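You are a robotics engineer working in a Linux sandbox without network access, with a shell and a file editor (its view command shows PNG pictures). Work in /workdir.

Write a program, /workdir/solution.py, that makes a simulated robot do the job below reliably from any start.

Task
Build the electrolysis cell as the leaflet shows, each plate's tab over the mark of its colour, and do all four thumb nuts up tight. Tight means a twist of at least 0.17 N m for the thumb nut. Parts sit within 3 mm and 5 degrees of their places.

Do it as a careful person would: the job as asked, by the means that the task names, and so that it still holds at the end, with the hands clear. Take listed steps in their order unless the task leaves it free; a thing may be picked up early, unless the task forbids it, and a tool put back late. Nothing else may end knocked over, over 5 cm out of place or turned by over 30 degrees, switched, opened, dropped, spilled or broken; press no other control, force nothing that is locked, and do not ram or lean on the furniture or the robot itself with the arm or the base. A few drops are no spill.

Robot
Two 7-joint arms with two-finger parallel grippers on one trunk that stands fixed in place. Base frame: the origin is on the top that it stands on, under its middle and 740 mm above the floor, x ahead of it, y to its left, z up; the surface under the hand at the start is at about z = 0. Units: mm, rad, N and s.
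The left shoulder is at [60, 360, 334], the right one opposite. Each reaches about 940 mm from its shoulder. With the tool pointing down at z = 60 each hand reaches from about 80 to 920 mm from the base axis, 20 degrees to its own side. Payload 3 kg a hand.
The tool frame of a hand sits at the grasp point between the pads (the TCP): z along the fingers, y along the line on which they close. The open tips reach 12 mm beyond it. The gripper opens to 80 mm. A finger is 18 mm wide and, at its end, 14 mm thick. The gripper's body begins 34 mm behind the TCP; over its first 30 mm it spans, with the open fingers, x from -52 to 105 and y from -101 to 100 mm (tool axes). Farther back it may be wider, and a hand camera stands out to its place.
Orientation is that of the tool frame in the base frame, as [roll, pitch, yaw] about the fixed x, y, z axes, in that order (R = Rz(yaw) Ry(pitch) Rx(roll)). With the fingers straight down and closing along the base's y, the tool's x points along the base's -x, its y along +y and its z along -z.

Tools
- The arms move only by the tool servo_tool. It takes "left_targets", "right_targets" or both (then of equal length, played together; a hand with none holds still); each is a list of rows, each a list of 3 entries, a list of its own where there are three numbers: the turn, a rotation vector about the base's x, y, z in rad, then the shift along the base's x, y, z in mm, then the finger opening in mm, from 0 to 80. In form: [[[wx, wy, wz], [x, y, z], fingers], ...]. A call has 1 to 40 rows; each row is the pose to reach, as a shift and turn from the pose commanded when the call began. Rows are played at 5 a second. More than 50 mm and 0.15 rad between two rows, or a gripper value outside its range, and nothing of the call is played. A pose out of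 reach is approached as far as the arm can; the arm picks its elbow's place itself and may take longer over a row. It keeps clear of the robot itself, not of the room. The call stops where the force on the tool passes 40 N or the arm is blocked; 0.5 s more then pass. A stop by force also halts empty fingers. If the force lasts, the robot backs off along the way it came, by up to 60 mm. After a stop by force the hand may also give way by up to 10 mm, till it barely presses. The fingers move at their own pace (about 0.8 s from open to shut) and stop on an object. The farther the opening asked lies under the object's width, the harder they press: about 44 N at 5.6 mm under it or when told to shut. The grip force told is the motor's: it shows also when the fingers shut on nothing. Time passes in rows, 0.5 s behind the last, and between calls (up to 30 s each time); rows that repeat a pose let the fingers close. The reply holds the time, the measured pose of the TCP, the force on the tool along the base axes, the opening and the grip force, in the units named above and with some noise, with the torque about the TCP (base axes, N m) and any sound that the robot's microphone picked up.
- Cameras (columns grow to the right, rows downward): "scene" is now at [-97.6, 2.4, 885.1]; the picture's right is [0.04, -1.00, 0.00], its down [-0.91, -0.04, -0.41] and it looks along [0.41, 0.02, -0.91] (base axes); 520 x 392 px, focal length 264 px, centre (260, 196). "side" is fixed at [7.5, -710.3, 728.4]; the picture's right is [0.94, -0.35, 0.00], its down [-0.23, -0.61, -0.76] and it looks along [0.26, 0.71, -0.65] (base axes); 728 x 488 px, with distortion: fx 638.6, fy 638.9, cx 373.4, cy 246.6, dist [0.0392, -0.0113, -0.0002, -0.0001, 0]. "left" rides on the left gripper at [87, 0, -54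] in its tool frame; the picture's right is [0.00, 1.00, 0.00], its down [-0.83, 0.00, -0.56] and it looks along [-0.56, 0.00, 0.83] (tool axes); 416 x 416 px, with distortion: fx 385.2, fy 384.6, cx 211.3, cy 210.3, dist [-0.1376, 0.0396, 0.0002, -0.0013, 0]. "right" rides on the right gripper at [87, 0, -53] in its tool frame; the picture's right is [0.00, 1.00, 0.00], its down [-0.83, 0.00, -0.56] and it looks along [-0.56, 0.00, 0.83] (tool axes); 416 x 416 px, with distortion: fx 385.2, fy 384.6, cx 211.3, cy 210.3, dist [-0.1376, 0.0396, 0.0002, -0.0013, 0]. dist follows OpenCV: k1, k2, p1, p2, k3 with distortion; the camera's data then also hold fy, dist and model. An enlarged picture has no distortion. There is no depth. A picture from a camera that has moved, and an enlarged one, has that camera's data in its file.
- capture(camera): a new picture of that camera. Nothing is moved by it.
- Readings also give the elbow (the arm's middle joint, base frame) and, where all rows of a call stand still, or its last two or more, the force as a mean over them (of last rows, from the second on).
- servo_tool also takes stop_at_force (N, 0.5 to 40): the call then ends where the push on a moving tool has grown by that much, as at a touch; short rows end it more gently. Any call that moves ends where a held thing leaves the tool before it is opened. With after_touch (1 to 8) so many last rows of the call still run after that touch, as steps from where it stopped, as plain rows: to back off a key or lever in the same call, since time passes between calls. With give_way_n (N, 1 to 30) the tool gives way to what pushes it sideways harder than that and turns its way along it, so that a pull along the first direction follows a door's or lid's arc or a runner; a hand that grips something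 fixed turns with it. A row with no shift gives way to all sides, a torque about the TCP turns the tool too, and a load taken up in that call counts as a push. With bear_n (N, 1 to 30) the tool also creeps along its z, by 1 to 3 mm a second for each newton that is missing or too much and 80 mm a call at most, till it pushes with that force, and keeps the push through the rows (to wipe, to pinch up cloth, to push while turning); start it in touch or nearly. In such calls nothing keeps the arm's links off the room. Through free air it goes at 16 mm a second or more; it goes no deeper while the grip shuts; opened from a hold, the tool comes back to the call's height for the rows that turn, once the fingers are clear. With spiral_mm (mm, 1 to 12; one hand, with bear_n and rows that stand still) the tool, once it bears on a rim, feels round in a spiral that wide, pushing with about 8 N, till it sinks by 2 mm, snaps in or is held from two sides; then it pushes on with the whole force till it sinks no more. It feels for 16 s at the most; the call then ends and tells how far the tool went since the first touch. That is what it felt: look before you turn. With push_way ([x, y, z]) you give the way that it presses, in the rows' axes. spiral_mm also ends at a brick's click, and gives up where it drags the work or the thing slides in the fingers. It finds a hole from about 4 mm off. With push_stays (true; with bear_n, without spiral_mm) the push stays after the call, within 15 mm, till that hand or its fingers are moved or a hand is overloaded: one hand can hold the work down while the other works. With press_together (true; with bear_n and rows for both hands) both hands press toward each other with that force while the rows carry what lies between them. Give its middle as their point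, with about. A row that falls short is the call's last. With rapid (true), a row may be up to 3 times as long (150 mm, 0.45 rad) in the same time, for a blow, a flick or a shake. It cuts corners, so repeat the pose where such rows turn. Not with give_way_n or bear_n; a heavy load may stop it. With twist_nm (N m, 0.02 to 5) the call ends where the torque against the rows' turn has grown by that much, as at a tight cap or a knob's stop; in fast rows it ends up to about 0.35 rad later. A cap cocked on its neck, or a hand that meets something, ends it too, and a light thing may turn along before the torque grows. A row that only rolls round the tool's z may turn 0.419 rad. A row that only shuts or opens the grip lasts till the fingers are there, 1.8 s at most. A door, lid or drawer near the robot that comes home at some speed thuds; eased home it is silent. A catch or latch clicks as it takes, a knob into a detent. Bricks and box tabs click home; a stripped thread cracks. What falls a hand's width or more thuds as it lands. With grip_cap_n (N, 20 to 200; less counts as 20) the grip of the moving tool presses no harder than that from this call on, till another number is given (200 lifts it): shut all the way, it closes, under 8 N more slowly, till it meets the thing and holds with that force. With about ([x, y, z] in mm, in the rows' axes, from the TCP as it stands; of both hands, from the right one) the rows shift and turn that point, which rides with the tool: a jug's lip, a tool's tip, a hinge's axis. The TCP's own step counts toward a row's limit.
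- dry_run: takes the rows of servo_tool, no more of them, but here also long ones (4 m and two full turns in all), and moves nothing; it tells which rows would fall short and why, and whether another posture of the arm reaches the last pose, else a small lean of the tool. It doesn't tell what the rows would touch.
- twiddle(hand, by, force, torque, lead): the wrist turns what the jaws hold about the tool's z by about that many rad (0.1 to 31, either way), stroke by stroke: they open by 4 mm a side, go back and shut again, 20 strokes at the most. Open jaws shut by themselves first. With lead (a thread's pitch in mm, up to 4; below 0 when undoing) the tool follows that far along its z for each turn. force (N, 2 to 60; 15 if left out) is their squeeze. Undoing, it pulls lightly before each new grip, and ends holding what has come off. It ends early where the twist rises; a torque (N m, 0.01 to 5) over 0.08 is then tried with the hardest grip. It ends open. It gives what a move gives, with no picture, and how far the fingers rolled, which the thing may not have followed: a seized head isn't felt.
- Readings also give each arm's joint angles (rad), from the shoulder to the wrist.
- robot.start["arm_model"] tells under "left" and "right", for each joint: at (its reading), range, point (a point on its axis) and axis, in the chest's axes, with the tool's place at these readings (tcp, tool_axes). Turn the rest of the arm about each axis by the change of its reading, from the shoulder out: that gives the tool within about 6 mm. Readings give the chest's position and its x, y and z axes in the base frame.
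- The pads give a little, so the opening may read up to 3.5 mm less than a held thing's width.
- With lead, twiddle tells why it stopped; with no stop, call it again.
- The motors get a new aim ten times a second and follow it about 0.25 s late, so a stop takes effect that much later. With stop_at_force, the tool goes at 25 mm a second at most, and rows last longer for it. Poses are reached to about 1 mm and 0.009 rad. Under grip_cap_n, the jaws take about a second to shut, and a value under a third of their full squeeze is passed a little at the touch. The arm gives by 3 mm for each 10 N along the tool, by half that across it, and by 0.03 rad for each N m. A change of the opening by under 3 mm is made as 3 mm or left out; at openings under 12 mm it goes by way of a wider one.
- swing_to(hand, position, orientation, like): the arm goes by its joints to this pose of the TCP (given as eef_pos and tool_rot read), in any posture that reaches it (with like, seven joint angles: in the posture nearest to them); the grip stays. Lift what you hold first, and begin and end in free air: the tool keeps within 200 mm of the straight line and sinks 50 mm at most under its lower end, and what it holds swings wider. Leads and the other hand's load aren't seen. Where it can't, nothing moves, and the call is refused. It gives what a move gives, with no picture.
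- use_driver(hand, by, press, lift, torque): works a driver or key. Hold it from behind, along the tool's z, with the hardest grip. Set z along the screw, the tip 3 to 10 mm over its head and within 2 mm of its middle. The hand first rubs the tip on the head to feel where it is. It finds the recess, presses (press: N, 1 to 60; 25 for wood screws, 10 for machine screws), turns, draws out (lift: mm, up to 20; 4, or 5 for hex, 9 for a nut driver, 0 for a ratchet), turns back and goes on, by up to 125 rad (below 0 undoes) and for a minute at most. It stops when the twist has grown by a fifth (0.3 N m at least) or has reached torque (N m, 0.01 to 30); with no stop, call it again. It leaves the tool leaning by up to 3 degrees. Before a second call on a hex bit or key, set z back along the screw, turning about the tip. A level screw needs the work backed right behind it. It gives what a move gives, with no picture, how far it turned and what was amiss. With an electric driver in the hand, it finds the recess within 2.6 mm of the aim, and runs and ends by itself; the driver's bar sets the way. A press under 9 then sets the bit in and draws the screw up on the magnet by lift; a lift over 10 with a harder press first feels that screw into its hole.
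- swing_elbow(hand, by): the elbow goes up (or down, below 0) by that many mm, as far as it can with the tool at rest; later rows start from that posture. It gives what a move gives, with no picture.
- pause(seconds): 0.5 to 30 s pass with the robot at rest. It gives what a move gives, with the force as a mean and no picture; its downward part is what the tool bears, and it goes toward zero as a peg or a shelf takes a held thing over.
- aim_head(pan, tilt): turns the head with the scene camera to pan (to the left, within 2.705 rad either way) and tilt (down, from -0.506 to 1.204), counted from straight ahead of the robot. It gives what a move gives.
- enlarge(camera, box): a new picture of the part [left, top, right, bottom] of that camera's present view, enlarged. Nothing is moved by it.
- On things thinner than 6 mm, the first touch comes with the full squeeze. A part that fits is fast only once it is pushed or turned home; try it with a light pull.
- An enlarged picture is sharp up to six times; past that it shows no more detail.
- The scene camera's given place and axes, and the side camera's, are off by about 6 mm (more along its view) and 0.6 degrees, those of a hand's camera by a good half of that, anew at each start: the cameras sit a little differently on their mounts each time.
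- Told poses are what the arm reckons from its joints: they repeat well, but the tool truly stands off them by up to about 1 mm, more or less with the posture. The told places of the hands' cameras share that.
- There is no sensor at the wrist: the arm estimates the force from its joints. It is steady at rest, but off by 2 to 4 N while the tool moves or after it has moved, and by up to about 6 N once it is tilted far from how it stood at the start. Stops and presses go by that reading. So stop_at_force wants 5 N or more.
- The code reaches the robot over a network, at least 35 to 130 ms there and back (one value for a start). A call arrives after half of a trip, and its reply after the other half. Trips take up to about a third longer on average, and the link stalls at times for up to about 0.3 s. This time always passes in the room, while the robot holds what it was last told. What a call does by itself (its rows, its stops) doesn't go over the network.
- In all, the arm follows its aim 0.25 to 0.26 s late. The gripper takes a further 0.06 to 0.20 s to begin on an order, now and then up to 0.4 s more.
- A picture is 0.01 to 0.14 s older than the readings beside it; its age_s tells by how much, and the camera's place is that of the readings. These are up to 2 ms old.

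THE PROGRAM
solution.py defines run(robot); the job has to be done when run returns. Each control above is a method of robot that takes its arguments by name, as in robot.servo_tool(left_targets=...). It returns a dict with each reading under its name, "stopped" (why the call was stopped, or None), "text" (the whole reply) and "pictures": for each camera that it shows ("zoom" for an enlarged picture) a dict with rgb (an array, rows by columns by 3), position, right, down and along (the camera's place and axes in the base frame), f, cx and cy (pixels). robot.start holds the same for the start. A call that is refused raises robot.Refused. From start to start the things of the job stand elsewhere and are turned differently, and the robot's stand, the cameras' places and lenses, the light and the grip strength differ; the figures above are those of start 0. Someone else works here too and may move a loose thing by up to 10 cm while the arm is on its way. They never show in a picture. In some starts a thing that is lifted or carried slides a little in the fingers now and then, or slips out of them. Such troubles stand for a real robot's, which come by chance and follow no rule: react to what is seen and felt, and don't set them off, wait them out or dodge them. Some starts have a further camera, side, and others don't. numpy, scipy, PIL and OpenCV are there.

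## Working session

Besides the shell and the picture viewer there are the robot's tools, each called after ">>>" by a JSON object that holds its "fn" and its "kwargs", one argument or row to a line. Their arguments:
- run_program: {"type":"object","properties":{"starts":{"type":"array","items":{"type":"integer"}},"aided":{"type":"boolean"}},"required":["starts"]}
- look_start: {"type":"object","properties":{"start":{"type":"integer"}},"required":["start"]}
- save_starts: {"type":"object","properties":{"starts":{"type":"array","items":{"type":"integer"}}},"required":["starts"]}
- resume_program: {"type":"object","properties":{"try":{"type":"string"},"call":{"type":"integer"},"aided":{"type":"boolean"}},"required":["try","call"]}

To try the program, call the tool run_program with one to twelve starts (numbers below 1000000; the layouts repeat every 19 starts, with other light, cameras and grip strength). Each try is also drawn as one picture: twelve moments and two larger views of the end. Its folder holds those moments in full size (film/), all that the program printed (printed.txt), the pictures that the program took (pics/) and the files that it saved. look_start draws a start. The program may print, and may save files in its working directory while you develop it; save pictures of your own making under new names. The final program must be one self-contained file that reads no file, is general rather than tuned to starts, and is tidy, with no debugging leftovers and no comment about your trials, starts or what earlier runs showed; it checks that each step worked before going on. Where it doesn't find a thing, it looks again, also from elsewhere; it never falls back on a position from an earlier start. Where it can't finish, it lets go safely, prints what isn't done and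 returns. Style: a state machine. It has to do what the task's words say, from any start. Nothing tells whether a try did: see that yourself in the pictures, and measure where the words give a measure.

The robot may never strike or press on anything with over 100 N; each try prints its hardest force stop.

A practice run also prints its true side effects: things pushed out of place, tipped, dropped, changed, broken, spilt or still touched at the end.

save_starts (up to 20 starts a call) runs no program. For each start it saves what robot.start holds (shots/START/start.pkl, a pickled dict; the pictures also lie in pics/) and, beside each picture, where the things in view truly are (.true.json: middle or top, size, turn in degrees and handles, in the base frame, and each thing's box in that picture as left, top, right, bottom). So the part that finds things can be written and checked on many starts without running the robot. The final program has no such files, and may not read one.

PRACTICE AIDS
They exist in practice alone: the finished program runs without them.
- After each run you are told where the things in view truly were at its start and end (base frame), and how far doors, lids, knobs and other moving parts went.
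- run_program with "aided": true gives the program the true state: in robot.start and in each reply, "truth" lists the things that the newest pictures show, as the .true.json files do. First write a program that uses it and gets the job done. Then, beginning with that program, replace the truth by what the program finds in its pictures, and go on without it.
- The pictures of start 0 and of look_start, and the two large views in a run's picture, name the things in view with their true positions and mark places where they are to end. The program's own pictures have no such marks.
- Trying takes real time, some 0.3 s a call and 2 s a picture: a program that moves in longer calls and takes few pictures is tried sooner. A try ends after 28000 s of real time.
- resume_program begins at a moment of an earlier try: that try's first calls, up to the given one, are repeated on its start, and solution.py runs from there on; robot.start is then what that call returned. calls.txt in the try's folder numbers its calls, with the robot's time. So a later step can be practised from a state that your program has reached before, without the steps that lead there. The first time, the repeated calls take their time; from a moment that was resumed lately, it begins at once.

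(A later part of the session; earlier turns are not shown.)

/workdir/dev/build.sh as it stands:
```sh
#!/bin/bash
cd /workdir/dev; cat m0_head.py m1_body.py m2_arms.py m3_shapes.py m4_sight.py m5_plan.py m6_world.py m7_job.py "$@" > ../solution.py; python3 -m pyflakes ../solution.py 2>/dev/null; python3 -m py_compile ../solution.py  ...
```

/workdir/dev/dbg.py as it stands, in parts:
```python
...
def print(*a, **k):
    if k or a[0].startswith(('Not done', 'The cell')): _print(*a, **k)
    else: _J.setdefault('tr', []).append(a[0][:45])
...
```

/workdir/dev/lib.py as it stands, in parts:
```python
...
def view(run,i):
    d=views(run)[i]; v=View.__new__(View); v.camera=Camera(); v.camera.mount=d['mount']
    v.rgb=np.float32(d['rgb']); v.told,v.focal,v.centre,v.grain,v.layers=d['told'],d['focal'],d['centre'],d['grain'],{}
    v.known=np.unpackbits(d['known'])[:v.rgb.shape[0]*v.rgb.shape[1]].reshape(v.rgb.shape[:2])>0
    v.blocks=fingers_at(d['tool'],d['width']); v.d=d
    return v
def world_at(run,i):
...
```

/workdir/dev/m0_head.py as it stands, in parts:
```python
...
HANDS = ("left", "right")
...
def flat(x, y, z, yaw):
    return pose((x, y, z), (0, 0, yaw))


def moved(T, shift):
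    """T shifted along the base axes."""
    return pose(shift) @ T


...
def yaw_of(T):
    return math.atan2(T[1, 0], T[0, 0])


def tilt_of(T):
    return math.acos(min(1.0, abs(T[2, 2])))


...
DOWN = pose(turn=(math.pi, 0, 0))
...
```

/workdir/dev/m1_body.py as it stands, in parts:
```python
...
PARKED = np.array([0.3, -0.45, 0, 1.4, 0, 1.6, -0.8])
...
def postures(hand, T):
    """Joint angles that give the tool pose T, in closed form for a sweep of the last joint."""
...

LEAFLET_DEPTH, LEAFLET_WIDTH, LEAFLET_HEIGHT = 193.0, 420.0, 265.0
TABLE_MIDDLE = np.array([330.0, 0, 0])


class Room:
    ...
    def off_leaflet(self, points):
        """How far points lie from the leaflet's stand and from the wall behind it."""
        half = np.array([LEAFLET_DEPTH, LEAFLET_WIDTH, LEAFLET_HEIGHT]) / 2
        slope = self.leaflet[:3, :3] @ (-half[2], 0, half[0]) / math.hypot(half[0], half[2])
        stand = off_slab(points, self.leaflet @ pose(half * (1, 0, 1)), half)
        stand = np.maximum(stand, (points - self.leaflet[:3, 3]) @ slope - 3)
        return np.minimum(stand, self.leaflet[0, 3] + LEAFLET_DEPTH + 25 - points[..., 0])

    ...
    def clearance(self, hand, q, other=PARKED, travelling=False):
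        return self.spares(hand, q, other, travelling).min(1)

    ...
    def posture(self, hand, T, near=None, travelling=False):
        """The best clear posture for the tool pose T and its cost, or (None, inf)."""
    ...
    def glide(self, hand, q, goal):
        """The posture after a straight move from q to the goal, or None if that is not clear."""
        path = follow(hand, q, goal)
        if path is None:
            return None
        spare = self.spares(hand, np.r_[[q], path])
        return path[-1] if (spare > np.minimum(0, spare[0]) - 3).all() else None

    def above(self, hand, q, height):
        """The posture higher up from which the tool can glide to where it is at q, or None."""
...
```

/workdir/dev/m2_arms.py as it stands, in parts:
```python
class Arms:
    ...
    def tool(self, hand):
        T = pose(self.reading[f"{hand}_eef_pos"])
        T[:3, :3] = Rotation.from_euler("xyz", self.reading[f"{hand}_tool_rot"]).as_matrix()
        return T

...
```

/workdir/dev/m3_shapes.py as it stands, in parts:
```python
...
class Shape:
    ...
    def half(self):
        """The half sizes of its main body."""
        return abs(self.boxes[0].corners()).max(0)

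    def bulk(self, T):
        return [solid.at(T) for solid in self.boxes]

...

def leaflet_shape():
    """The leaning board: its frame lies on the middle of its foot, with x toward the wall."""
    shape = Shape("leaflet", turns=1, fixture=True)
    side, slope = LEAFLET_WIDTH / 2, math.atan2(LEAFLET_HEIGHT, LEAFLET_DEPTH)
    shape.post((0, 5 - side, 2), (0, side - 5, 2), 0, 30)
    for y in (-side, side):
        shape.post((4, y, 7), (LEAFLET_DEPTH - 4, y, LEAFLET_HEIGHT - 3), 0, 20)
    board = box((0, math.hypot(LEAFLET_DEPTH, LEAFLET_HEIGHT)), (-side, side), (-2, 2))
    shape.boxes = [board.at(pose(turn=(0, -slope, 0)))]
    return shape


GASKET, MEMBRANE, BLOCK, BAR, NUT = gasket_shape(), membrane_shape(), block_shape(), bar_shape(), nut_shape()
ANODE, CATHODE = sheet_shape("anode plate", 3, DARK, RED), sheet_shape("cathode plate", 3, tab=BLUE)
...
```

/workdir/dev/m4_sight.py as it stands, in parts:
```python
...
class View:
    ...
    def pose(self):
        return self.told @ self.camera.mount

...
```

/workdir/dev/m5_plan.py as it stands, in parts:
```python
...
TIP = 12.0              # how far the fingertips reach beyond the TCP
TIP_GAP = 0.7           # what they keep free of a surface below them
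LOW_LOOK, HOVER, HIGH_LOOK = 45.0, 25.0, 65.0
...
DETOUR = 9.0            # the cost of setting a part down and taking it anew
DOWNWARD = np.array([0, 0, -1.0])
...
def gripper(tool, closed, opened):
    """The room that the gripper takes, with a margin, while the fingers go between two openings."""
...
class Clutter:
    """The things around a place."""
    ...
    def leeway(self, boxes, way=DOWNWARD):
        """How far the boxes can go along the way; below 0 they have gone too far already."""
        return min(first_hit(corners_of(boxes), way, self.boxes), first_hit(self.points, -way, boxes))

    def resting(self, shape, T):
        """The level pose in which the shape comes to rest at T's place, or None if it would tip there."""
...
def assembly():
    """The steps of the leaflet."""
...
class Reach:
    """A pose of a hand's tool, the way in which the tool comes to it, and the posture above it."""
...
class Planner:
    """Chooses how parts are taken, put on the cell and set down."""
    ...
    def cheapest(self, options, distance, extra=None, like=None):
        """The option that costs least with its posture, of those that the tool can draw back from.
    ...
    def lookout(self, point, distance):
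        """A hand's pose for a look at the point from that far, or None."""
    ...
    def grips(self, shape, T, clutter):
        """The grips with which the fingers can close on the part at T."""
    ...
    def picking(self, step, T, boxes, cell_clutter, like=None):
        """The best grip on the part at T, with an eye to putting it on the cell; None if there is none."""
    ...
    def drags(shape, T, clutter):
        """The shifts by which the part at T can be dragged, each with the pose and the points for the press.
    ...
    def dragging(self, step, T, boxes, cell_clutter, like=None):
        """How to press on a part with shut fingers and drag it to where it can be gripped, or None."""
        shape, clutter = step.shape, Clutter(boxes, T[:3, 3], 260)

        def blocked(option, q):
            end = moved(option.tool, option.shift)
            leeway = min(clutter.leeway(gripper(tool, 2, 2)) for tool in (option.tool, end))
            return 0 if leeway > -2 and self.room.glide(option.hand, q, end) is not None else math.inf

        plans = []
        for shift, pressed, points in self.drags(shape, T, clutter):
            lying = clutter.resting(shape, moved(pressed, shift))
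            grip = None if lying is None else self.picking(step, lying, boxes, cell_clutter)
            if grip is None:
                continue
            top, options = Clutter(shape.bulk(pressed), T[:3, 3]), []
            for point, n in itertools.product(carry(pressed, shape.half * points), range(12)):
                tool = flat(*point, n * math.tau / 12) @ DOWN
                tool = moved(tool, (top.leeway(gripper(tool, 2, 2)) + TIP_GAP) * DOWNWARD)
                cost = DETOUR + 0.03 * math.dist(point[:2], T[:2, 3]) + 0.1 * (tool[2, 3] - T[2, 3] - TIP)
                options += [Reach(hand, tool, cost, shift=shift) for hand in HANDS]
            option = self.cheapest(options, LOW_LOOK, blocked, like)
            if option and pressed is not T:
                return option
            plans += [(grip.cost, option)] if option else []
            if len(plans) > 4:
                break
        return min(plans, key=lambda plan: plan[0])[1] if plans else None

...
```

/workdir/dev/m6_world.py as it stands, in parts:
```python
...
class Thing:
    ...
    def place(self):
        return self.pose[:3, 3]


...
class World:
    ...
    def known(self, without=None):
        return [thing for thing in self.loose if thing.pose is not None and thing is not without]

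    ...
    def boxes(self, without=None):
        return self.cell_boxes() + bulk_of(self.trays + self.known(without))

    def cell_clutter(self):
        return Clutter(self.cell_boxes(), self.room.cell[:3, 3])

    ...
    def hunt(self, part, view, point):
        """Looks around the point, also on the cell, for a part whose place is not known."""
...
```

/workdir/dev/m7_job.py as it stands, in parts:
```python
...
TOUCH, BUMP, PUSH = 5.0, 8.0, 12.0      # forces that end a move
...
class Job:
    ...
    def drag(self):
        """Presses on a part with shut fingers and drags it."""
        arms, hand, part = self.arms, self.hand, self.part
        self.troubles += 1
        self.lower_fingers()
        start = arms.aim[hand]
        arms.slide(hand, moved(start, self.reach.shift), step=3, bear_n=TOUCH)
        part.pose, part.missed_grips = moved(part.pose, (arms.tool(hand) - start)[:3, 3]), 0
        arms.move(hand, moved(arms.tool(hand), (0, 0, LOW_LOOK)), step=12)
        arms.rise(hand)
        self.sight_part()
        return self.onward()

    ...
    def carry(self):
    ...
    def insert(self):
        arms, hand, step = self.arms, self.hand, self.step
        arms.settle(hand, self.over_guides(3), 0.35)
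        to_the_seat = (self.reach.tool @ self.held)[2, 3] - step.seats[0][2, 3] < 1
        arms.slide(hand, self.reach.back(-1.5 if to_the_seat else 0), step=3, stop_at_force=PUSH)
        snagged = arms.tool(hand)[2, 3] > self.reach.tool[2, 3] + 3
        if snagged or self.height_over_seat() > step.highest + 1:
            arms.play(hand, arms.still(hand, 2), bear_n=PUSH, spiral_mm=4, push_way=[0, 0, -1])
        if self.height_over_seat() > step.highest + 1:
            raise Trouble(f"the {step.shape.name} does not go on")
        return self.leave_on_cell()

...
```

```bash
cd /workdir/runs; sed -n 95,112p 033_start75/log.txt | cut -c1-200; echo ...; sed -n 255,272p 033_start75/log.txt | cut -c1-200; echo ...; sed -n 328,372p 033_start75/log.txt | cut -c1-200
```

```text
  #60 100.1 servo l  [214.9 421.8  42.1] y0 t12 w 26.3 g 21.7 F [-1.0, -2.4, 1.0] Mz -0.08  
  #61 101.3 servo l  [214.5 421.3  72.4] y0 t12 w 26.3 g 21.6 F [-0.5, -1.9, -0.1] Mz -0.09  
  #62 102.3 servo l  [214.2 422.3 110.9] y1 t11 w 26.3 g 21.6 F [-0.5, -1.0, -0.2] Mz -0.11  
CARRY gasket 0
  look 12 l
    best_fit gasket (210.0 454.6 103.7 y91 t2) 0.65  err[-3.   0.6 -1.3] tt2
    best_fit gasket (211.4 452.1 104.3 y91 t2) 0.58  err[-1.6 -1.9 -0.7] tt2
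  #65 swing_to REFUSED swing_to was refused: it found no way there; nothing moved
  #66 swing_to REFUSED swing_to was refused: it found no way there; nothing moved
  #67 swing_to REFUSED swing_to was refused: it found no way there; nothing moved
  #68 106.0 swing l  [295.9 342.9 124.5] y-14 t10 w 26.3 g 21.6 F [1.2, 0.2, -0.5] Mz -0.07  
  #69 swing_to REFUSED swing_to was refused: it found no way there; nothing moved
  #70 swing_to REFUSED swing_to was refused: it found no way there; nothing moved
TROUBLE carry the left arm finds no way
RECOVER gasket 0
CARRY gasket 0
  look 13 l
    best_fit gasket (300.9 373.5 111.1 y76 t14) 0.62  err[-2.1  0.5 -0.9] tt15
...
  #161 230.3 servo l  [166.6  75.7  69.3] y-104 t12 w 55.2 g 22.0 F [-0.6, -2.3, -0.6] Mz -0.11  
  #162 232.1 servo l {'stop_at_force': 12.0} [166.3  76.8  53.9] y-105 t12 w 55.2 g 22.0 F [-0.4, -1.9, 1.3] Mz -0.1  
  #163 233.1 servo l  [166.3  76.8  53.9] y-105 t12 w 64.4 g 0.1 F [-0.4, -2.0, 1.5] Mz -0.1  
  #164 234.3 servo l  [166.2  76.1  78.9] y-105 t12 w 64.4 g 0.0 F [-0.7, -2.1, 0.3] Mz -0.27  
  #165 235.6 servo l  [166.   76.  144.6] y-105 t12 w 64.4 g 0.1 F [1.2, -1.7, 0.5] Mz -0.16  
CHECK membrane frame 2
  look 29 l
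    best_fit cell base (166.8 76.4 -0.1 y-105 t0) 0.61  err[ 0.8 -0.6 -0.1] tt0
    fit cell base (166.8 76.4 -0.1 y-105 t0) 0.62  err[ 0.8 -0.6 -0.1] tt0
    best_fit membrane frame (166.6 77.0 37.9 y75 t0) 0.82  err[ 0.6 -0.  -0.1] tt0
CHOOSE cathode plate 3
TROUBLE choose there is no way to take the cathode plate as it seems to lie
RECOVER cathode plate 3
CHOOSE cathode plate 3
SEARCH cathode plate 3
  #168 240.2 swing l  [166.2 -13.8 204.3] y-105 t12 w 64.4 g 0.0 F [-0.9, -1.6, 0.5] Mz -0.13  
  #169 244.8 swing l  [432.3 245.4 821.9] y112 t34 w 64.4 g 0.0 F [-0.8, -1.0, -0.9] Mz 0.02  
  #170 247.5 swing r  [279.8 316.3 246.4] y0 t17 w 64.2 g 0.1 F [-2.3, 0.4, 0.9] Mz 0.02  
...
TROUBLE choose there is no way to take the cathode plate as it seems to lie
RECOVER cathode plate 3
CHOOSE cathode plate 3
SEARCH cathode plate 3
  #192 400.0 swing r  [207.1 253.4 157.3] y-90 t17 w 64.2 g 0.0 F [1.6, 0.2, -1.3] Mz -0.1  
  look 37 r
    search cathode plate (208.4 321.5 18.5 y-94 t1) 0.73  err[ 0.5  0.5 -1.5] tt0
    search cathode plate (256.9 251.7 34.9 y-176 t28) 0.43  err[ 49.  -69.2  14.9] tt0
    search cathode plate (151.1 238.7 24.9 y23 t5) 0.18  err[-56.8 -82.3   4.9] tt0
CHOOSE cathode plate 3
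   plan right (222.9 287.7 32.5 y0 t180) c11.1 w0.0 o0  [ 15. -26.   0.] part (208.3 320.9 19.0 y-94 t0) held None cpu7
APPROACH cathode plate 3
  #195 411.1 swing r  [234.  256.5 141.7] y0 t0 w 64.2 g 0.0 F [0.7, 1.3, -1.5] Mz -0.09  
  look 38 r
    locate cathode plate (206.1 321.2 17.0 y-94 t3) 0.79  err[-1.7  0.2 -3. ] tt0
    best_fit sheet tray (310.8 369.9 -1.1 y-0 t0) 0.61 
  #198 421.6 swing r  [326.4 320.1 201.5] y-30 t0 w 64.2 g 0.2 F [-0.3, -0.6, -1.4] Mz -0.06  
  #199 422.7 swing r  [235.6 320.4 142.9] y-30 t0 w 64.2 g 0.0 F [-0.4, 0.7, 0.0] Mz -0.1  
  look 39 r
    locate cathode plate (206.3 320.8 18.4 y-94 t3) 0.79  err[-1.5 -0.1 -1.6] tt0
    best_fit sheet tray (310.4 369.7 -1.0 y-0 t0) 0.55 
  #202 432.4 servo r  [235.7 320.3 142.4] y-30 t0 w 0.0 g 17.2 F [0.1, 0.1, -0.4] Mz -0.11  
  #203 435.9 servo r {'stop_at_force': 12.0} [225.9 351.2  77.4] y-30 t0 w 0.0 g 17.1 F [-2.0, 0.3, -1.0] Mz -0.01  
  look 40 r
    locate cathode plate (205.6 320.9 18.7 y-95 t2) 0.65  err[-2.3 -0.  -1.3] tt0
    best_fit sheet tray (310.7 369.5 -1.0 y-0 t0) 0.55 
  #206 445.4 servo r  [225.9 351.1  81.9] y-30 t0 w 0.0 g 17.4 F [-1.4, -0.7, -2.1] Mz -0.12  
  #207 446.6 servo r  [234.8 319.5 142.2] y-30 t0 w 0.0 g 16.7 F [-0.6, 0.6, -0.7] Mz -0.14  
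  #208 447.9 swing r  [325.5 319.7 202.4] y-30 t0 w 0.0 g 17.2 F [-0.2, -0.2, 0.1] Mz 0.06  
  #209 449.3 swing r  [220.1 287.  142.9] y0 t0 w 0.0 g 16.9 F [-0.5, 1.3, -0.2] Mz -0.05  
  look 41 r
    locate cathode plate (206.8 320.8 18.8 y-94 t3) 0.83  err[-1.1 -0.2 -1.2] tt0
    best_fit sheet tray (310.5 369.6 -0.9 y-0 t0) 0.59 
  #212 457.3 servo r  [219.7 287.  142.9] y0 t0 w 0.0 g 16.8 F [0.1, 0.4, -0.4] Mz -0.05  
  #213 460.5 servo r {'stop_at_force': 12.0} [221.4 287.1  76.8] y0 t0 w 0.0 g 16.6 F [-2.4, 1.8, 0.1] Mz 0.07  
  look 42 r
    locate cathode plate (206.7 320.7 19.2 y-94 t3) 0.68  err[-1.2 -0.3 -0.8] tt0
    best_fit sheet tray (310.6 369.7 -0.9 y-0 t0) 0.60 
   plan right (222.1 287.1 35.1 y0 t180) c9.6 w0.0 o0  [ 15. -26.   0.] part (207.7 320.4 20.2 y-94 t3) held None cpu35
DRAG cathode plate 3
  #216 469.2 servo r  [221.6 287.5  69.8] y0 t0 w 0.0 g 17.2 F [-0.3, 0.0, -0.6] Mz -0.01  
  #217 470.7 servo r {'stop_at_force': 8.0} [221.9 287.2  51.6] y0 t0 w 0.0 g 17.0 F [-1.4, 1.6, -0.7] Mz -0.05  
  #218 473.3 servo r {'stop_at_force': 5.0} [222.3 287.4  33.1] y0 t0 w 0.0 g 16.9 F [-0.5, -0.1, 0.9] Mz -0.03  
  #219 475.9 servo r {'bear_n': 5.0} [237.4 261.5  32.6] y0 t0 w 0.0 g 17.5 F [-1.8, 0.6, 4.8] Mz -0.01  
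  #220 477.5 servo r  [237.3 261.   75.4] y0 t0 w 0.0 g 17.2 F [-2.2, -2.3, -0.2] Mz -0.07  
```

```bash
cd /workdir/dev; python3 - <<'E'
s=open('m1_body.py').read()
s=s.replace("LEAFLET_DEPTH, LEAFLET_WIDTH, LEAFLET_HEIGHT = 193.0, 420.0, 265.0\n","LEAFLET_DEPTH, LEAFLET_WIDTH, LEAFLET_HEIGHT = 193.0, 420.0, 265.0\nLEAFLET_LEAN = 153.0    # how far the board's top lies behind its foot\n")
s=s.replace("        slope = self.leaflet[:3, :3] @ (-half[2], 0, half[0]) / math.hypot(half[0], half[2])\n","        slope = self.leaflet[:3, :3] @ (-LEAFLET_HEIGHT, 0, LEAFLET_LEAN) / math.hypot(LEAFLET_HEIGHT, LEAFLET_LEAN)\n")
open('m1_body.py','w').write(s)
s=open('m3_shapes.py').read()
a=s.index('def leaflet_shape'); b=s.index('GASKET, MEMBRANE, BLOCK')
s=s[:a]+s[a:b].replace('LEAFLET_DEPTH','LEAFLET_LEAN')+s[b:]
open('m3_shapes.py','w').write(s)
E
cat t29.py; cat t20.py; sed -n 1,75p m5_plan.py | sed -n 28,75p; sed -n '/^def sheet_tray_shape/,/^def leaflet/p' m3_shapes.py
```

```text
from lib import *
import time
for s in (37,56,41,42,45,46,47,48,49,50):
    r=f'030_start{s}'; out=[]
    for k,i in enumerate([i for i,d in enumerate(views(r)) if d['state']=='inspect']):
        d,room,W,part,step=world_at(r,i); t=W.trays[k]; a=t.place[:2].round(); t0=time.time()
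        W.refit_fixture(t,view(r,i)); out.append(f'{a}->{t.place[:2].round(1)} y{math.degrees(yaw_of(t.pose)):.1f} {t.portrait is not None} {time.time()-t0:.0f}s')
    print(s,*out)
from t19 import *
import time,t19,lib
T=part.pose; C=Clutter(W.boxes(part),T[:3,3])
G=list(P.grips(CATHODE,T,C)); out=[]
for g in G:
    for h in HANDS:
        q=postures(h,g.tool); q=q[abs(q[:,4])<1.9]
        if len(q): c=room.clearance(h,q); out.append((c.max().round(),h,g.tool[:3,3].round(),round(math.degrees(yaw_of(g.tool))),round(math.degrees(tilt_of(g.tool))),q[c.argmax()].round(2)))
for o in sorted(out,key=lambda o:-o[0])[:6]: print(o)
for D in ((20,),(30,),(40,),(60,110)):
    lib.DRAGS=D; C=Clutter(W.boxes(part),T[:3,3],260)
    for shift,pr,pts in P.drags(CATHODE,T,C):
        ly=C.resting(CATHODE,moved(pr,shift))
        g=ly is not None and P.picking(step,ly,W.boxes(part),W.cell_clutter())
        print(shift.round(),None if ly is None else ly[2,3].round(),g and (g.hand,round(g.cost,1)),end=' | ')
    t0=time.time(); o=P.dragging(step,T,W.boxes(part),W.cell_clutter()); print('\n',D,o and (o.hand,o.tool[:3,3],o.shift,o.cost),time.time()-t0)
            boxes.append(box((-x, x), (side * (closed / 2 - 1), side * (opened / 2 + thickness)), z))
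    return [solid.at(tool) for solid in boxes]


def corners_of(boxes):
    return np.concatenate([solid.corners() for solid in boxes])


def first_hit(points, way, boxes):
    """How far the points can go along the way before one of them enters a box."""
    nearest = math.inf
    for solid in boxes:
        enter, leave = crossings(points, way, solid)
        nearest = enter[enter < leave].min(initial=nearest)
    return nearest


class Clutter:
    """The things around a place."""

    def __init__(self, boxes, place, radius=170.0):
        self.boxes = [TABLE] + [b for b in boxes if off_slab(np.asarray(place), b.pose, b.half) < radius]
        points = np.concatenate([np.zeros((0, 3))] + [b.wires() for b in self.boxes[1:]])
        self.points = points[np.linalg.norm((points - place)[:, :2], axis=1) < radius]

    def leeway(self, boxes, way=DOWNWARD):
        """How far the boxes can go along the way; below 0 they have gone too far already."""
        return min(first_hit(corners_of(boxes), way, self.boxes), first_hit(self.points, -way, boxes))

    def resting(self, shape, T):
        """The level pose in which the shape comes to rest at T's place, or None if it would tip there."""
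        level = flat(*T[:3, 3], yaw_of(T))
        level = moved(level, self.leeway(shape.bulk(level)) * DOWNWARD)
        x, y, z = shape.half
        quarters = [box((a * x / 4, a * x), (b * y / 4, b * y), (-z, z)).at(level) for a in (-1, 1) for b in (-1, 1)]
        return level if all(self.leeway([quarter]) < 4.5 for quarter in quarters) else None


@dataclass
class Step:
    """A part of the cell and its seats in the cell's frame, which differ only by the part's symmetry."""
    shape: Shape
    seats: list
    guide_top: float    # the top of the pins or rods that it goes on
    highest: float      # how far above its seat they guide it well enough to let it go


def assembly():
def sheet_tray_shape():
    shape = tray_shape("sheet tray", 135, 135)
    for (x, y), side in itertools.product(SLOTS, (-27.5, 27.5)):
        shape.slab((x - 20, x + 20), (y + side - 3, y + side + 3), (4, 18), spacing=8)
    return shape


def bar_tray_shape():
    shape = tray_shape("bar tray", 80, 110)
    for x in (-52, -8):
        shape.slab((x - 3, x + 3), (-60, 60), (4, 14), spacing=8)
    shape.boxes += [box((53.5, 58.5), (y - 2.5, y + 2.5), (4, 16)) for y in (-75, -25, 25, 75)]
    return shape


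def leaflet_shape():
```

```bash
cd /workdir/dev; cat > t30.py <<'E'
from lib import *
import time,lib
for i in (30,33,36,38):
    d,room,W,part,step=world_at('033_start75',i)
    if part is None:
        c=[t for t in W.loose if t.shape is CATHODE][0]
        if c.pose is None:
            W.hunt(c,view('033_start75',i),np.array([208,320,10.]))
        part=c
    step=assembly()[3]; P=Planner(room,lambda h:PARKED)
    T=part.pose; print(i,T[:3,3],tilt_of(T),W.trays[0].place,[(t.shape.name,t.place.round()) for t in W.known(part) if math.dist(t.place,T[:3,3])<150])
    C=Clutter(W.boxes(part),T[:3,3],260)
    G=list(P.grips(CATHODE,T,C)); out=[]
    for g in G:
        for h in HANDS:
            q=postures(h,g.tool); q=q[abs(q[:,4])<1.9]
            if len(q): c=room.clearance(h,q); out.append((c.max().round(),h,g.tool[:3,3].round().tolist(),round(math.degrees(yaw_of(g.tool))),round(math.degrees(tilt_of(g.tool)))))
    print(len(G),sorted(out,key=lambda o:-o[0])[:4])
    for shift,pr,pts in P.drags(CATHODE,T,C):
        ly=C.resting(CATHODE,moved(pr,shift))
        g=ly is not None and P.picking(step,ly,W.boxes(part),W.cell_clutter())
        print(shift[:2].round(),None if ly is None else ly[2,3].round(),g and (g.hand,round(g.cost,1)),end=' | ')
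    print()
E
python3 t30.py
```

```text
30 [208.5  320.63  19.48] 0.0 [310.62 369.51  -0.68] []
137 [(np.float64(-14.0), 'left', [206.0, 289.0, 27.0], 86, 34), (np.float64(-14.0), 'right', [206.0, 289.0, 27.0], 86, 34), (np.float64(-14.0), 'left', [206.0, 289.0, 27.0], 86, 34), (np.float64(-14.0), 'right', [206.0, 289.0, 27.0], 86, 34)]
[ 10. -17.] 19.0 ('right', np.float64(15.2)) | [ -0. -20.] 19.0 ('right', np.float64(15.8)) | [ 17. -10.] 19.0 ('right', np.float64(16.8)) | [-10. -17.] None False | [ 15. -26.] 19.0 ('right', np.float64(14.4)) | [ -0. -30.] 19.0 ('right', np.float64(15.1)) | [20.  0.] None False | [-17. -10.] None False | [ 26. -15.] None False | [-15. -26.] None False | [17. 10.] None False | [-20.   0.] None False | [30.  0.] None False | [10. 17.] None False | [-17.  10.] None False | [-26. -15.] None False | [ 0. 20.] None False | [-10.  17.] None False | [ 30. -52.] None False | [ -0. -60.] None False | [26. 15.] None False | [-30.   0.] None False | [ 52. -30.] None False | [15. 26.] None False | [-26.  15.] None False | [-30. -52.] None False | [ 0. 30.] None False | [-15.  26.] None False | [60.  0.] None False | [ 55. -95.] None False | [-52. -30.] 6.0 None | [  -0. -110.] None False | [52. 30.] None False | [ 95. -55.] None False | [-60.   0.] 5.0 None | [30. 52.] None False | [-55. -95.] None False | [-52.  30.] 5.0 None | [ 0. 60.] 19.0 None | [-30.  52.] None False | [110.   0.] None False | [-95. -55.] 1.0 None | [95. 55.] None False | [-110.    0.] 1.0 None | [55. 95.] None False | [-95.  55.] 1.0 None | [  0. 110.] 19.0 ('left', np.float64(14.3)) | [-55.  95.] 5.0 None | 
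33 [208.25 320.55  19.29] 0.0 [310.69 369.76  -0.82] []
139 [(np.float64(-13.0), 'left', [206.0, 289.0, 28.0], 86, 34), (np.float64(-13.0), 'right', [206.0, 289.0, 28.0], 86, 34), (np.float64(-13.0), 'left', [206.0, 289.0, 28.0], 86, 34), (np.float64(-13.0), 'right', [206.0, 289.0, 28.0], 86, 34)]
[ 10. -17.] 19.0 ('right', np.float64(15.2)) | [ -0. -20.] 19.0 ('right', np.float64(15.8)) | [ 17. -10.] 19.0 ('right', np.float64(16.8)) | [-10. -17.] None False | [ 15. -26.] 19.0 ('right', np.float64(14.4)) | [ -0. -30.] 19.0 ('right', np.float64(15.1)) | [20.  0.] None False | [ 26. -15.] None False | [-17. -10.] None False | [-15. -26.] None False | [17. 10.] None False | [-20.   0.] None False | [30.  0.] None False | [10. 17.] None False | [-17.  10.] None False | [-26. -15.] None False | [ 0. 20.] None False | [-10.  17.] None False | [ 30. -52.] None False | [ -0. -60.] None False | [26. 15.] None False | [-30.   0.] None False | [ 52. -30.] None False | [15. 26.] None False | [-26.  15.] None False | [-30. -52.] None False | [ 0. 30.] None False | [-15.  26.] None False | [60.  0.] None False | [ 55. -95.] None False | [-52. -30.] 5.0 None | [  -0. -110.] None False | [52. 30.] None False | [ 95. -55.] None False | [-60.   0.] 5.0 None | [30. 52.] None False | [-55. -95.] None False | [-52.  30.] 5.0 None | [ 0. 60.] 19.0 None | [-30.  52.] None False | [110.   0.] None False | [-95. -55.] 1.0 None | [95. 55.] None False | [-110.    0.] 1.0 None | [55. 95.] None False | [-95.  55.] 1.0 None | [  0. 110.] 19.0 ('left', np.float64(14.3)) | [-55.  95.] 5.0 None | 
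36 [207.77 320.55  18.98] 0.0 [310.76 369.9   -1.06] []
177 [(np.float64(-14.0), 'left', [205.0, 289.0, 28.0], 86, 34), (np.float64(-14.0), 'right', [205.0, 289.0, 28.0], 86, 34), (np.float64(-14.0), 'left', [205.0, 289.0, 28.0], 86, 34), (np.float64(-14.0), 'right', [205.0, 289.0, 28.0], 86, 34)]
[ 10. -17.] 19.0 ('right', np.float64(15.3)) | [ -0. -20.] 19.0 ('right', np.float64(16.0)) | [ 17. -10.] 19.0 ('right', np.float64(16.9)) | [-10. -17.] None False | [ 15. -26.] 19.0 ('right', np.float64(14.4)) | [ -0. -30.] 19.0 ('right', np.float64(15.1)) | [20.  0.] 19.0 None | [ 26. -15.] None False | [-17. -10.] None False | [-15. -26.] None False | [17. 10.] None False | [-20.   0.] None False | [30.  0.] None False | [10. 17.] None False | [-17.  10.] None False | [-26. -15.] None False | [ 0. 20.] None False | [-10.  17.] None False | [ 30. -52.] None False | [ -0. -60.] None False | [26. 15.] None False | [-30.   0.] None False | [ 52. -30.] None False | [15. 26.] None False | [-26.  15.] None False | [-30. -52.] None False | [ 0. 30.] None False | [-15.  26.] None False | [60.  0.] None False | [ 55. -95.] None False | [-52. -30.] 5.0 None | [  -0. -110.] None False | [52. 30.] None False | [ 95. -55.] None False | [-60.   0.] 5.0 None | [30. 52.] None False | [-55. -95.] None False | [-52.  30.] 5.0 None | [ 0. 60.] 19.0 None | [-30.  52.] None False | [110.   0.] None False | [-95. -55.] 1.0 None | [95. 55.] None False | [-110.    0.] 1.0 None | [55. 95.] None False | [-95.  55.] 1.0 None | [  0. 110.] 18.0 ('left', np.float64(14.3)) | [-55.  95.] 4.0 None | 
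38 [208.34 320.93  18.98] 0.0 [310.76 369.9   -1.06] []
137 [(np.float64(-14.0), 'left', [206.0, 289.0, 27.0], 86, 34), (np.float64(-14.0), 'right', [206.0, 289.0, 27.0], 86, 34), (np.float64(-14.0), 'left', [206.0, 289.0, 27.0], 86, 34), (np.float64(-14.0), 'right', [206.0, 289.0, 27.0], 86, 34)]
[ 10. -17.] 19.0 ('right', np.float64(15.2)) | [ -0. -20.] 19.0 ('right', np.float64(15.9)) | [ 17. -10.] 19.0 ('right', np.float64(16.8)) | [-10. -17.] None False | [ 15. -26.] 19.0 ('right', np.float64(14.4)) | [ -0. -30.] 19.0 ('right', np.float64(15.1)) | [20.  0.] None False | [ 26. -15.] None False | [-17. -10.] None False | [-15. -26.] None False | [17. 10.] None False | [-20.   0.] None False | [30.  0.] None False | [10. 17.] None False | [-17.  10.] None False | [-26. -15.] None False | [ 0. 20.] None False | [-10.  17.] None False | [ 30. -52.] None False | [ -0. -60.] None False | [26. 15.] None False | [-30.   0.] None False | [ 52. -30.] None False | [15. 26.] None False | [-26.  15.] None False | [-30. -52.] None False | [ 0. 30.] None False | [-15.  26.] None False | [60.  0.] None False | [ 55. -95.] None False | [-52. -30.] 5.0 None | [  -0. -110.] None False | [52. 30.] None False | [ 95. -55.] None False | [-60.   0.] 5.0 None | [30. 52.] None False | [-55. -95.] None False | [-52.  30.] 5.0 None | [ 0. 60.] 19.0 None | [-30.  52.] None False | [110.   0.] None False | [-95. -55.] 1.0 None | [95. 55.] None False | [-110.    0.] 1.0 None | [55. 95.] None False | [-95.  55.] 1.0 None | [  0. 110.] 18.0 ('left', np.float64(14.3)) | [-55.  95.] 4.0 None | 
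```

```bash
cd /workdir/dev; cat > t30.py <<'E'
from lib import *
import time,lib
d,room,W,part,step=world_at('033_start75',38)
step=assembly()[3]; P=Planner(room,lambda h:PARKED)
T=part.pose; shape=CATHODE; C=Clutter(W.boxes(part),T[:3,3],260); top=Clutter(shape.bulk(T),T[:3,3])
print(shape.half)
for lean in (0,0.25,0.4):
  out=[]
  for point,n in itertools.product(carry(T,shape.half*[(x, y, 1) for x in (0, -0.7, 0.7) for y in (0, -0.6, 0.6)]),range(12)):
    for sg in ((1,-1) if lean else (1,)):
        tool=flat(*point,n*math.tau/12)@DOWN@pose(turn=(0,sg*lean,0))@pose((0,0,-TIP))
        tool=moved(tool,(top.leeway(gripper(tool,2,2))+TIP_GAP)*DOWNWARD)
        for h in HANDS:
            q=postures(h,tool); q=q[abs(q[:,4])<1.9]
            if len(q): c=room.clearance(h,q); out.append((float(c.max().round(1)),h,tool[:3,3].round().tolist(),n*30,sg,float(round(C.leeway(gripper(tool,2,2)),1))))
  for o in sorted(out,key=lambda o:-o[0])[:5]: print(lean,o)
E
python3 t30.py
```

```text
[46.  28.   1.5]
0 (19.4, 'right', [223.0, 288.0, 32.0], 0, 1, 2.3)
0 (17.6, 'right', [223.0, 288.0, 32.0], 330, 1, 2.3)
0 (10.1, 'right', [225.0, 320.0, 32.0], 330, 1, 2.6)
0 (9.8, 'right', [225.0, 320.0, 32.0], 0, 1, 2.6)
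0 (7.2, 'right', [227.0, 352.0, 32.0], 330, 1, 2.6)
0.25 (38.2, 'right', [225.0, 286.0, 35.0], 330, -1, 2.4)
0.25 (38.1, 'right', [226.0, 288.0, 35.0], 0, -1, 2.4)
0.25 (29.8, 'right', [228.0, 320.0, 35.0], 0, -1, 2.6)
0.25 (29.8, 'right', [228.0, 318.0, 35.0], 330, -1, 4.1)
0.25 (27.4, 'right', [230.0, 352.0, 35.0], 0, -1, 7.8)
0.4 (50.7, 'right', [227.0, 285.0, 36.0], 330, -1, 2.4)
0.4 (49.7, 'right', [228.0, 288.0, 36.0], 0, -1, 2.7)
0.4 (42.1, 'right', [230.0, 320.0, 36.0], 0, -1, 2.6)
0.4 (42.0, 'right', [229.0, 317.0, 36.0], 330, -1, 4.9)
0.4 (40.0, 'right', [232.0, 352.0, 36.0], 0, -1, 10.8)
```

```bash
cd /workdir/dev; cat > t30.py <<'E'
from lib import *
import time,lib
for i in (30,33,36,38):
    d,room,W,part,step=world_at('033_start75',i)
    if part is None:
        c=[t for t in W.loose if t.shape is CATHODE][0]
        if c.pose is None: W.hunt(c,view('033_start75',i),np.array([208,320,10.]))
        part=c
    step=assembly()[3]; P=Planner(room,lambda h:PARKED)
    T=part.pose; shape=CATHODE; C=Clutter(W.boxes(part),T[:3,3],260); top=Clutter(shape.bulk(T),T[:3,3])
    t0=time.time(); o=P.dragging(step,T,W.boxes(part),W.cell_clutter()); print(i,T[:3,3],o and (o.hand,o.tool[:3,3],o.shift,o.cost),round(time.time()-t0))
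    for point,n in itertools.product(carry(T,shape.half*[(x, y, 1) for x in (0, -0.7, 0.7) for y in (0, -0.6, 0.6)]),range(12)):
        tool=flat(*point,n*math.tau/12)@DOWN
        tool=moved(tool,(top.leeway(gripper(tool,2,2))+TIP_GAP)*DOWNWARD)
        for h in HANDS:
            q,c=room.posture(h,tool,PARKED)
            if q is None: continue
            low=room.glide(h,q,moved(tool,(0,0,LOW_LOOK))); high=None if low is None else room.above(h,low,HIGH_LOOK)
            end=moved(tool,(15,-26,0))
            print('  ',h,tool[:3,3].round(),n,round(c,1),low is not None,high is not None,round(C.leeway(gripper(tool,2,2)),1),round(C.leeway(gripper(end,2,2)),1),room.glide(h,q,end) is not None)
E
python3 t30.py
```

```text
30 [208.5  320.63  19.48] ('right', array([222.92, 287.29,  32.98]), array([ 15.  , -25.98,   0.  ]), np.float64(11.362501972713194)) 5
   right [225. 319.  33.] 0 2.1 False False 2.6 2.4 True
   right [225. 319.  33.] 11 2.0 False False 2.6 2.4 True
   right [228. 352.  33.] 0 2.6 True True 16.7 2.6 True
   right [228. 352.  33.] 1 3.2 False False 2.7 2.6 True
   right [228. 352.  33.] 11 2.5 True True 2.7 2.6 True
   right [206. 289.  33.] 0 2.6 False False 2.3 2.3 True
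   right [206. 289.  33.] 11 2.8 False False 2.3 2.3 True
   right [223. 287.  33.] 0 1.1 True True 2.3 2.3 True
   right [223. 287.  33.] 10 2.2 False False 2.3 16.2 True
   right [223. 287.  33.] 11 1.2 True True 2.3 2.3 True
33 [208.25 320.55  19.29] ('right', array([222.75, 287.26,  32.79]), array([ 15.  , -25.98,   0.  ]), np.float64(11.363108051829345)) 5
   right [225. 319.  33.] 0 2.1 False False 2.6 2.3 True
   right [225. 319.  33.] 11 2.0 False False 2.6 2.3 True
   right [227. 352.  33.] 0 2.6 False False 2.6 2.6 True
   right [227. 352.  33.] 1 3.2 False False 2.6 2.6 True
   right [227. 352.  33.] 11 2.6 True True 2.6 2.6 True
   right [206. 288.  33.] 0 2.6 False False 2.3 2.3 True
   right [206. 288.  33.] 11 2.8 False False 2.3 2.3 True
   right [223. 287.  33.] 0 1.1 True True 2.3 2.3 True
   right [223. 287.  33.] 10 2.2 False False 2.3 16.2 True
   right [223. 287.  33.] 11 1.2 True True 2.3 2.3 True
36 [207.77 320.55  18.98] ('right', array([222.2 , 287.22,  32.48]), array([ 15.  , -25.98,   0.  ]), np.float64(11.408871383234324)) 5
   right [225. 319.  32.] 0 2.1 False False 2.6 2.3 True
   right [225. 319.  32.] 11 2.1 False False 2.6 2.3 True
   right [227. 351.  32.] 0 2.7 False False 2.6 2.6 True
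   right [227. 351.  32.] 1 3.3 False False 2.6 2.6 True
   right [227. 351.  32.] 11 2.6 True True 2.6 2.6 True
   right [205. 288.  32.] 0 2.7 False False 2.3 2.3 True
   right [205. 288.  32.] 11 2.8 False False 2.3 2.3 True
   right [222. 287.  32.] 0 1.2 True True 2.3 2.3 True
   right [222. 287.  32.] 10 2.3 False False 2.3 16.1 True
   right [222. 287.  32.] 11 1.3 False False 2.3 2.3 True
38 [208.34 320.93  18.98] ('right', array([222.91, 287.66,  32.48]), array([ 15.  , -25.98,   0.  ]), np.float64(11.36555736316036)) 5
   right [225. 320.  32.] 0 2.1 False False 2.6 2.3 True
   right [225. 320.  32.] 11 2.0 False False 2.6 2.3 True
   right [227. 352.  32.] 0 2.6 False False 2.6 2.6 True
   right [227. 352.  32.] 1 3.2 False False 2.6 2.6 True
   right [227. 352.  32.] 11 2.6 True True 2.6 2.6 True
   right [206. 289.  32.] 0 2.6 False False 2.3 2.3 True
   right [206. 289.  32.] 11 2.8 False False 2.3 2.3 True
   right [223. 288.  32.] 0 1.1 True True 2.3 2.3 True
   right [223. 288.  32.] 10 2.3 False False 2.3 16.1 True
   right [223. 288.  32.] 11 1.2 True True 2.3 2.3 True
```

```bash
cd /workdir/dev; cat > t31.py <<'E'
from lib import *
import time,lib
from multiprocessing import Pool
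def one(k):
    rng=np.random.default_rng(k)
    d,room,W,part,step=world_at('033_start75',38)
    step=assembly()[3]
    P0=Planner(room,lambda h:PARKED); near={h:PARKED for h in HANDS}
    for n in range(k%5):
        r=P0.lookout(np.array([208,320,10.]),240); near={h:PARKED for h in HANDS}; near[r.hand]=r.high
    P=Planner(room,lambda h:near[h])
    T=moved(part.pose,np.r_[rng.normal(0,1.5,2),0])@flat(0,0,0,rng.normal(0,.02))
    t0=time.time(); o=P.dragging(step,T,W.boxes(part),W.cell_clutter())
    return (k,o and (o.hand,o.tool[:3,3].round().tolist(),round(math.degrees(tilt_of(o.tool))),o.shift.round().tolist(),round(o.cost,1)),round(time.time()-t0))
with Pool(4) as p:
    for r in p.map(one,range(12)): print(r)
E
nproc; OMP_NUM_THREADS=1 python3 t31.py
```

```text
2
(0, ('right', [224.0, 288.0, 32.0], 0, [15.0, -26.0, 0.0], np.float64(11.3)), 13)
(1, ('right', [224.0, 289.0, 32.0], 0, [15.0, -26.0, 0.0], np.float64(11.0)), 11)
(2, ('right', [223.0, 287.0, 32.0], 0, [15.0, -26.0, 0.0], np.float64(11.1)), 12)
(3, ('right', [226.0, 284.0, 32.0], 0, [-0.0, -30.0, 0.0], np.float64(10.9)), 21)
(4, ('right', [223.0, 288.0, 32.0], 0, [15.0, -26.0, 0.0], np.float64(11.0)), 14)
(5, ('right', [222.0, 286.0, 32.0], 0, [15.0, -26.0, 0.0], np.float64(11.4)), 13)
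(6, ('right', [223.0, 290.0, 32.0], 0, [-0.0, -30.0, 0.0], np.float64(11.3)), 21)
(7, ('right', [223.0, 288.0, 32.0], 0, [15.0, -26.0, 0.0], np.float64(11.3)), 13)
(8, None, 26)
(9, ('right', [227.0, 352.0, 32.0], 0, [15.0, -26.0, 0.0], np.float64(12.6)), 25)
(10, ('right', [226.0, 351.0, 32.0], 0, [15.0, -26.0, 0.0], np.float64(12.8)), 14)
(11, ('right', [224.0, 290.0, 32.0], 0, [15.0, -26.0, 0.0], np.float64(11.1)), 13)
```

```bash
cd /workdir/dev; python3 - <<'E'
s=open('m5_plan.py').read()
old=s[s.index("            for point, n in itertools.product(carry(pressed, shape.half * points), range(12)):"):s.index("            option = self.cheapest(options, LOW_LOOK, blocked, like)")]
new='''            for point, n, lean in itertools.product(carry(pressed, shape.half * points), range(12), (0, -0.3)):
                tool = flat(*point, n * math.tau / 12) @ DOWN @ pose(turn=(0, lean, 0)) @ pose((0, 0, -TIP))
                tool = moved(tool, (top.leeway(gripper(tool, 2, 2)) + TIP_GAP) * DOWNWARD)
                cost = DETOUR + 0.03 * math.dist(point[:2], T[:2, 3]) + 0.1 * (tool[2, 3] - T[2, 3] - TIP) - 5 * lean
                options += [Reach(hand, tool, cost, shift=shift) for hand in HANDS]
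'''
s=s.replace(old,new)
open('m5_plan.py','w').write(s)
s=open('m7_job.py').read()
s=s.replace("step=3, bear_n=TOUCH)\n        part.pose","step=3, bear_n=TOUCH, push_way=DOWNWARD.tolist())\n        part.pose")
s=s.replace("push_way=[0, 0, -1]","push_way=DOWNWARD.tolist()")
open('m7_job.py','w').write(s)
E
grep -n push_way m7_job.py; sed -i 's/Pool(4)/Pool(2)/; s/range(12)): print/range(8,28)): print/; s/range(k%5)/range(k%7)/' t31.py; OMP_NUM_THREADS=1 python3 t31.py
```

```text
253:        arms.slide(hand, moved(start, self.reach.shift), step=3, bear_n=TOUCH, push_way=DOWNWARD.tolist())
407:            arms.play(hand, arms.still(hand, 2), bear_n=PUSH, spiral_mm=4, push_way=DOWNWARD.tolist())
421:            arms.play(hand, arms.still(hand, 2), bear_n=BUMP, spiral_mm=3, push_way=DOWNWARD.tolist())
(8, ('right', [226.0, 317.0, 35.0], 17, [15.0, -26.0, 0.0], np.float64(11.5)), 7)
(9, ('right', [227.0, 320.0, 35.0], 17, [15.0, -26.0, 0.0], np.float64(11.9)), 14)
(10, ('right', [227.0, 318.0, 35.0], 17, [15.0, -26.0, 0.0], np.float64(11.9)), 7)
(11, ('right', [224.0, 290.0, 32.0], 0, [15.0, -26.0, 0.0], np.float64(11.1)), 7)
(12, ('right', [223.0, 289.0, 32.0], 0, [15.0, -26.0, 0.0], np.float64(11.3)), 7)
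(13, ('right', [226.0, 283.0, 32.0], 0, [15.0, -26.0, 0.0], np.float64(10.8)), 10)
(14, ('right', [223.0, 286.0, 32.0], 0, [15.0, -26.0, 0.0], np.float64(11.3)), 12)
(15, ('right', [227.0, 319.0, 35.0], 17, [15.0, -26.0, 0.0], np.float64(11.5)), 7)
(16, ('right', [223.0, 289.0, 32.0], 0, [15.0, -26.0, 0.0], np.float64(11.3)), 6)
(17, ('right', [224.0, 288.0, 32.0], 0, [15.0, -26.0, 0.0], np.float64(11.2)), 11)
(18, ('right', [223.0, 286.0, 32.0], 0, [15.0, -26.0, 0.0], np.float64(11.0)), 6)
(19, ('right', [223.0, 289.0, 32.0], 0, [15.0, -26.0, 0.0], np.float64(11.4)), 6)
(20, ('right', [223.0, 290.0, 32.0], 0, [15.0, -26.0, 0.0], np.float64(11.4)), 6)
(21, ('right', [226.0, 289.0, 35.0], 17, [0.0, 110.0, 0.0], np.float64(12.6)), 11)
(22, ('right', [227.0, 318.0, 35.0], 17, [15.0, -26.0, 0.0], np.float64(11.5)), 6)
(23, ('right', [224.0, 288.0, 32.0], 0, [15.0, -26.0, 0.0], np.float64(11.1)), 6)
(24, ('right', [227.0, 286.0, 35.0], 17, [0.0, 110.0, 0.0], np.float64(12.5)), 10)
(25, ('right', [223.0, 288.0, 32.0], 0, [15.0, -26.0, 0.0], np.float64(11.0)), 6)
(26, ('right', [221.0, 283.0, 32.0], 0, [15.0, -26.0, 0.0], np.float64(11.2)), 7)
(27, ('right', [225.0, 289.0, 32.0], 0, [15.0, -26.0, 0.0], np.float64(11.2)), 6)
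```

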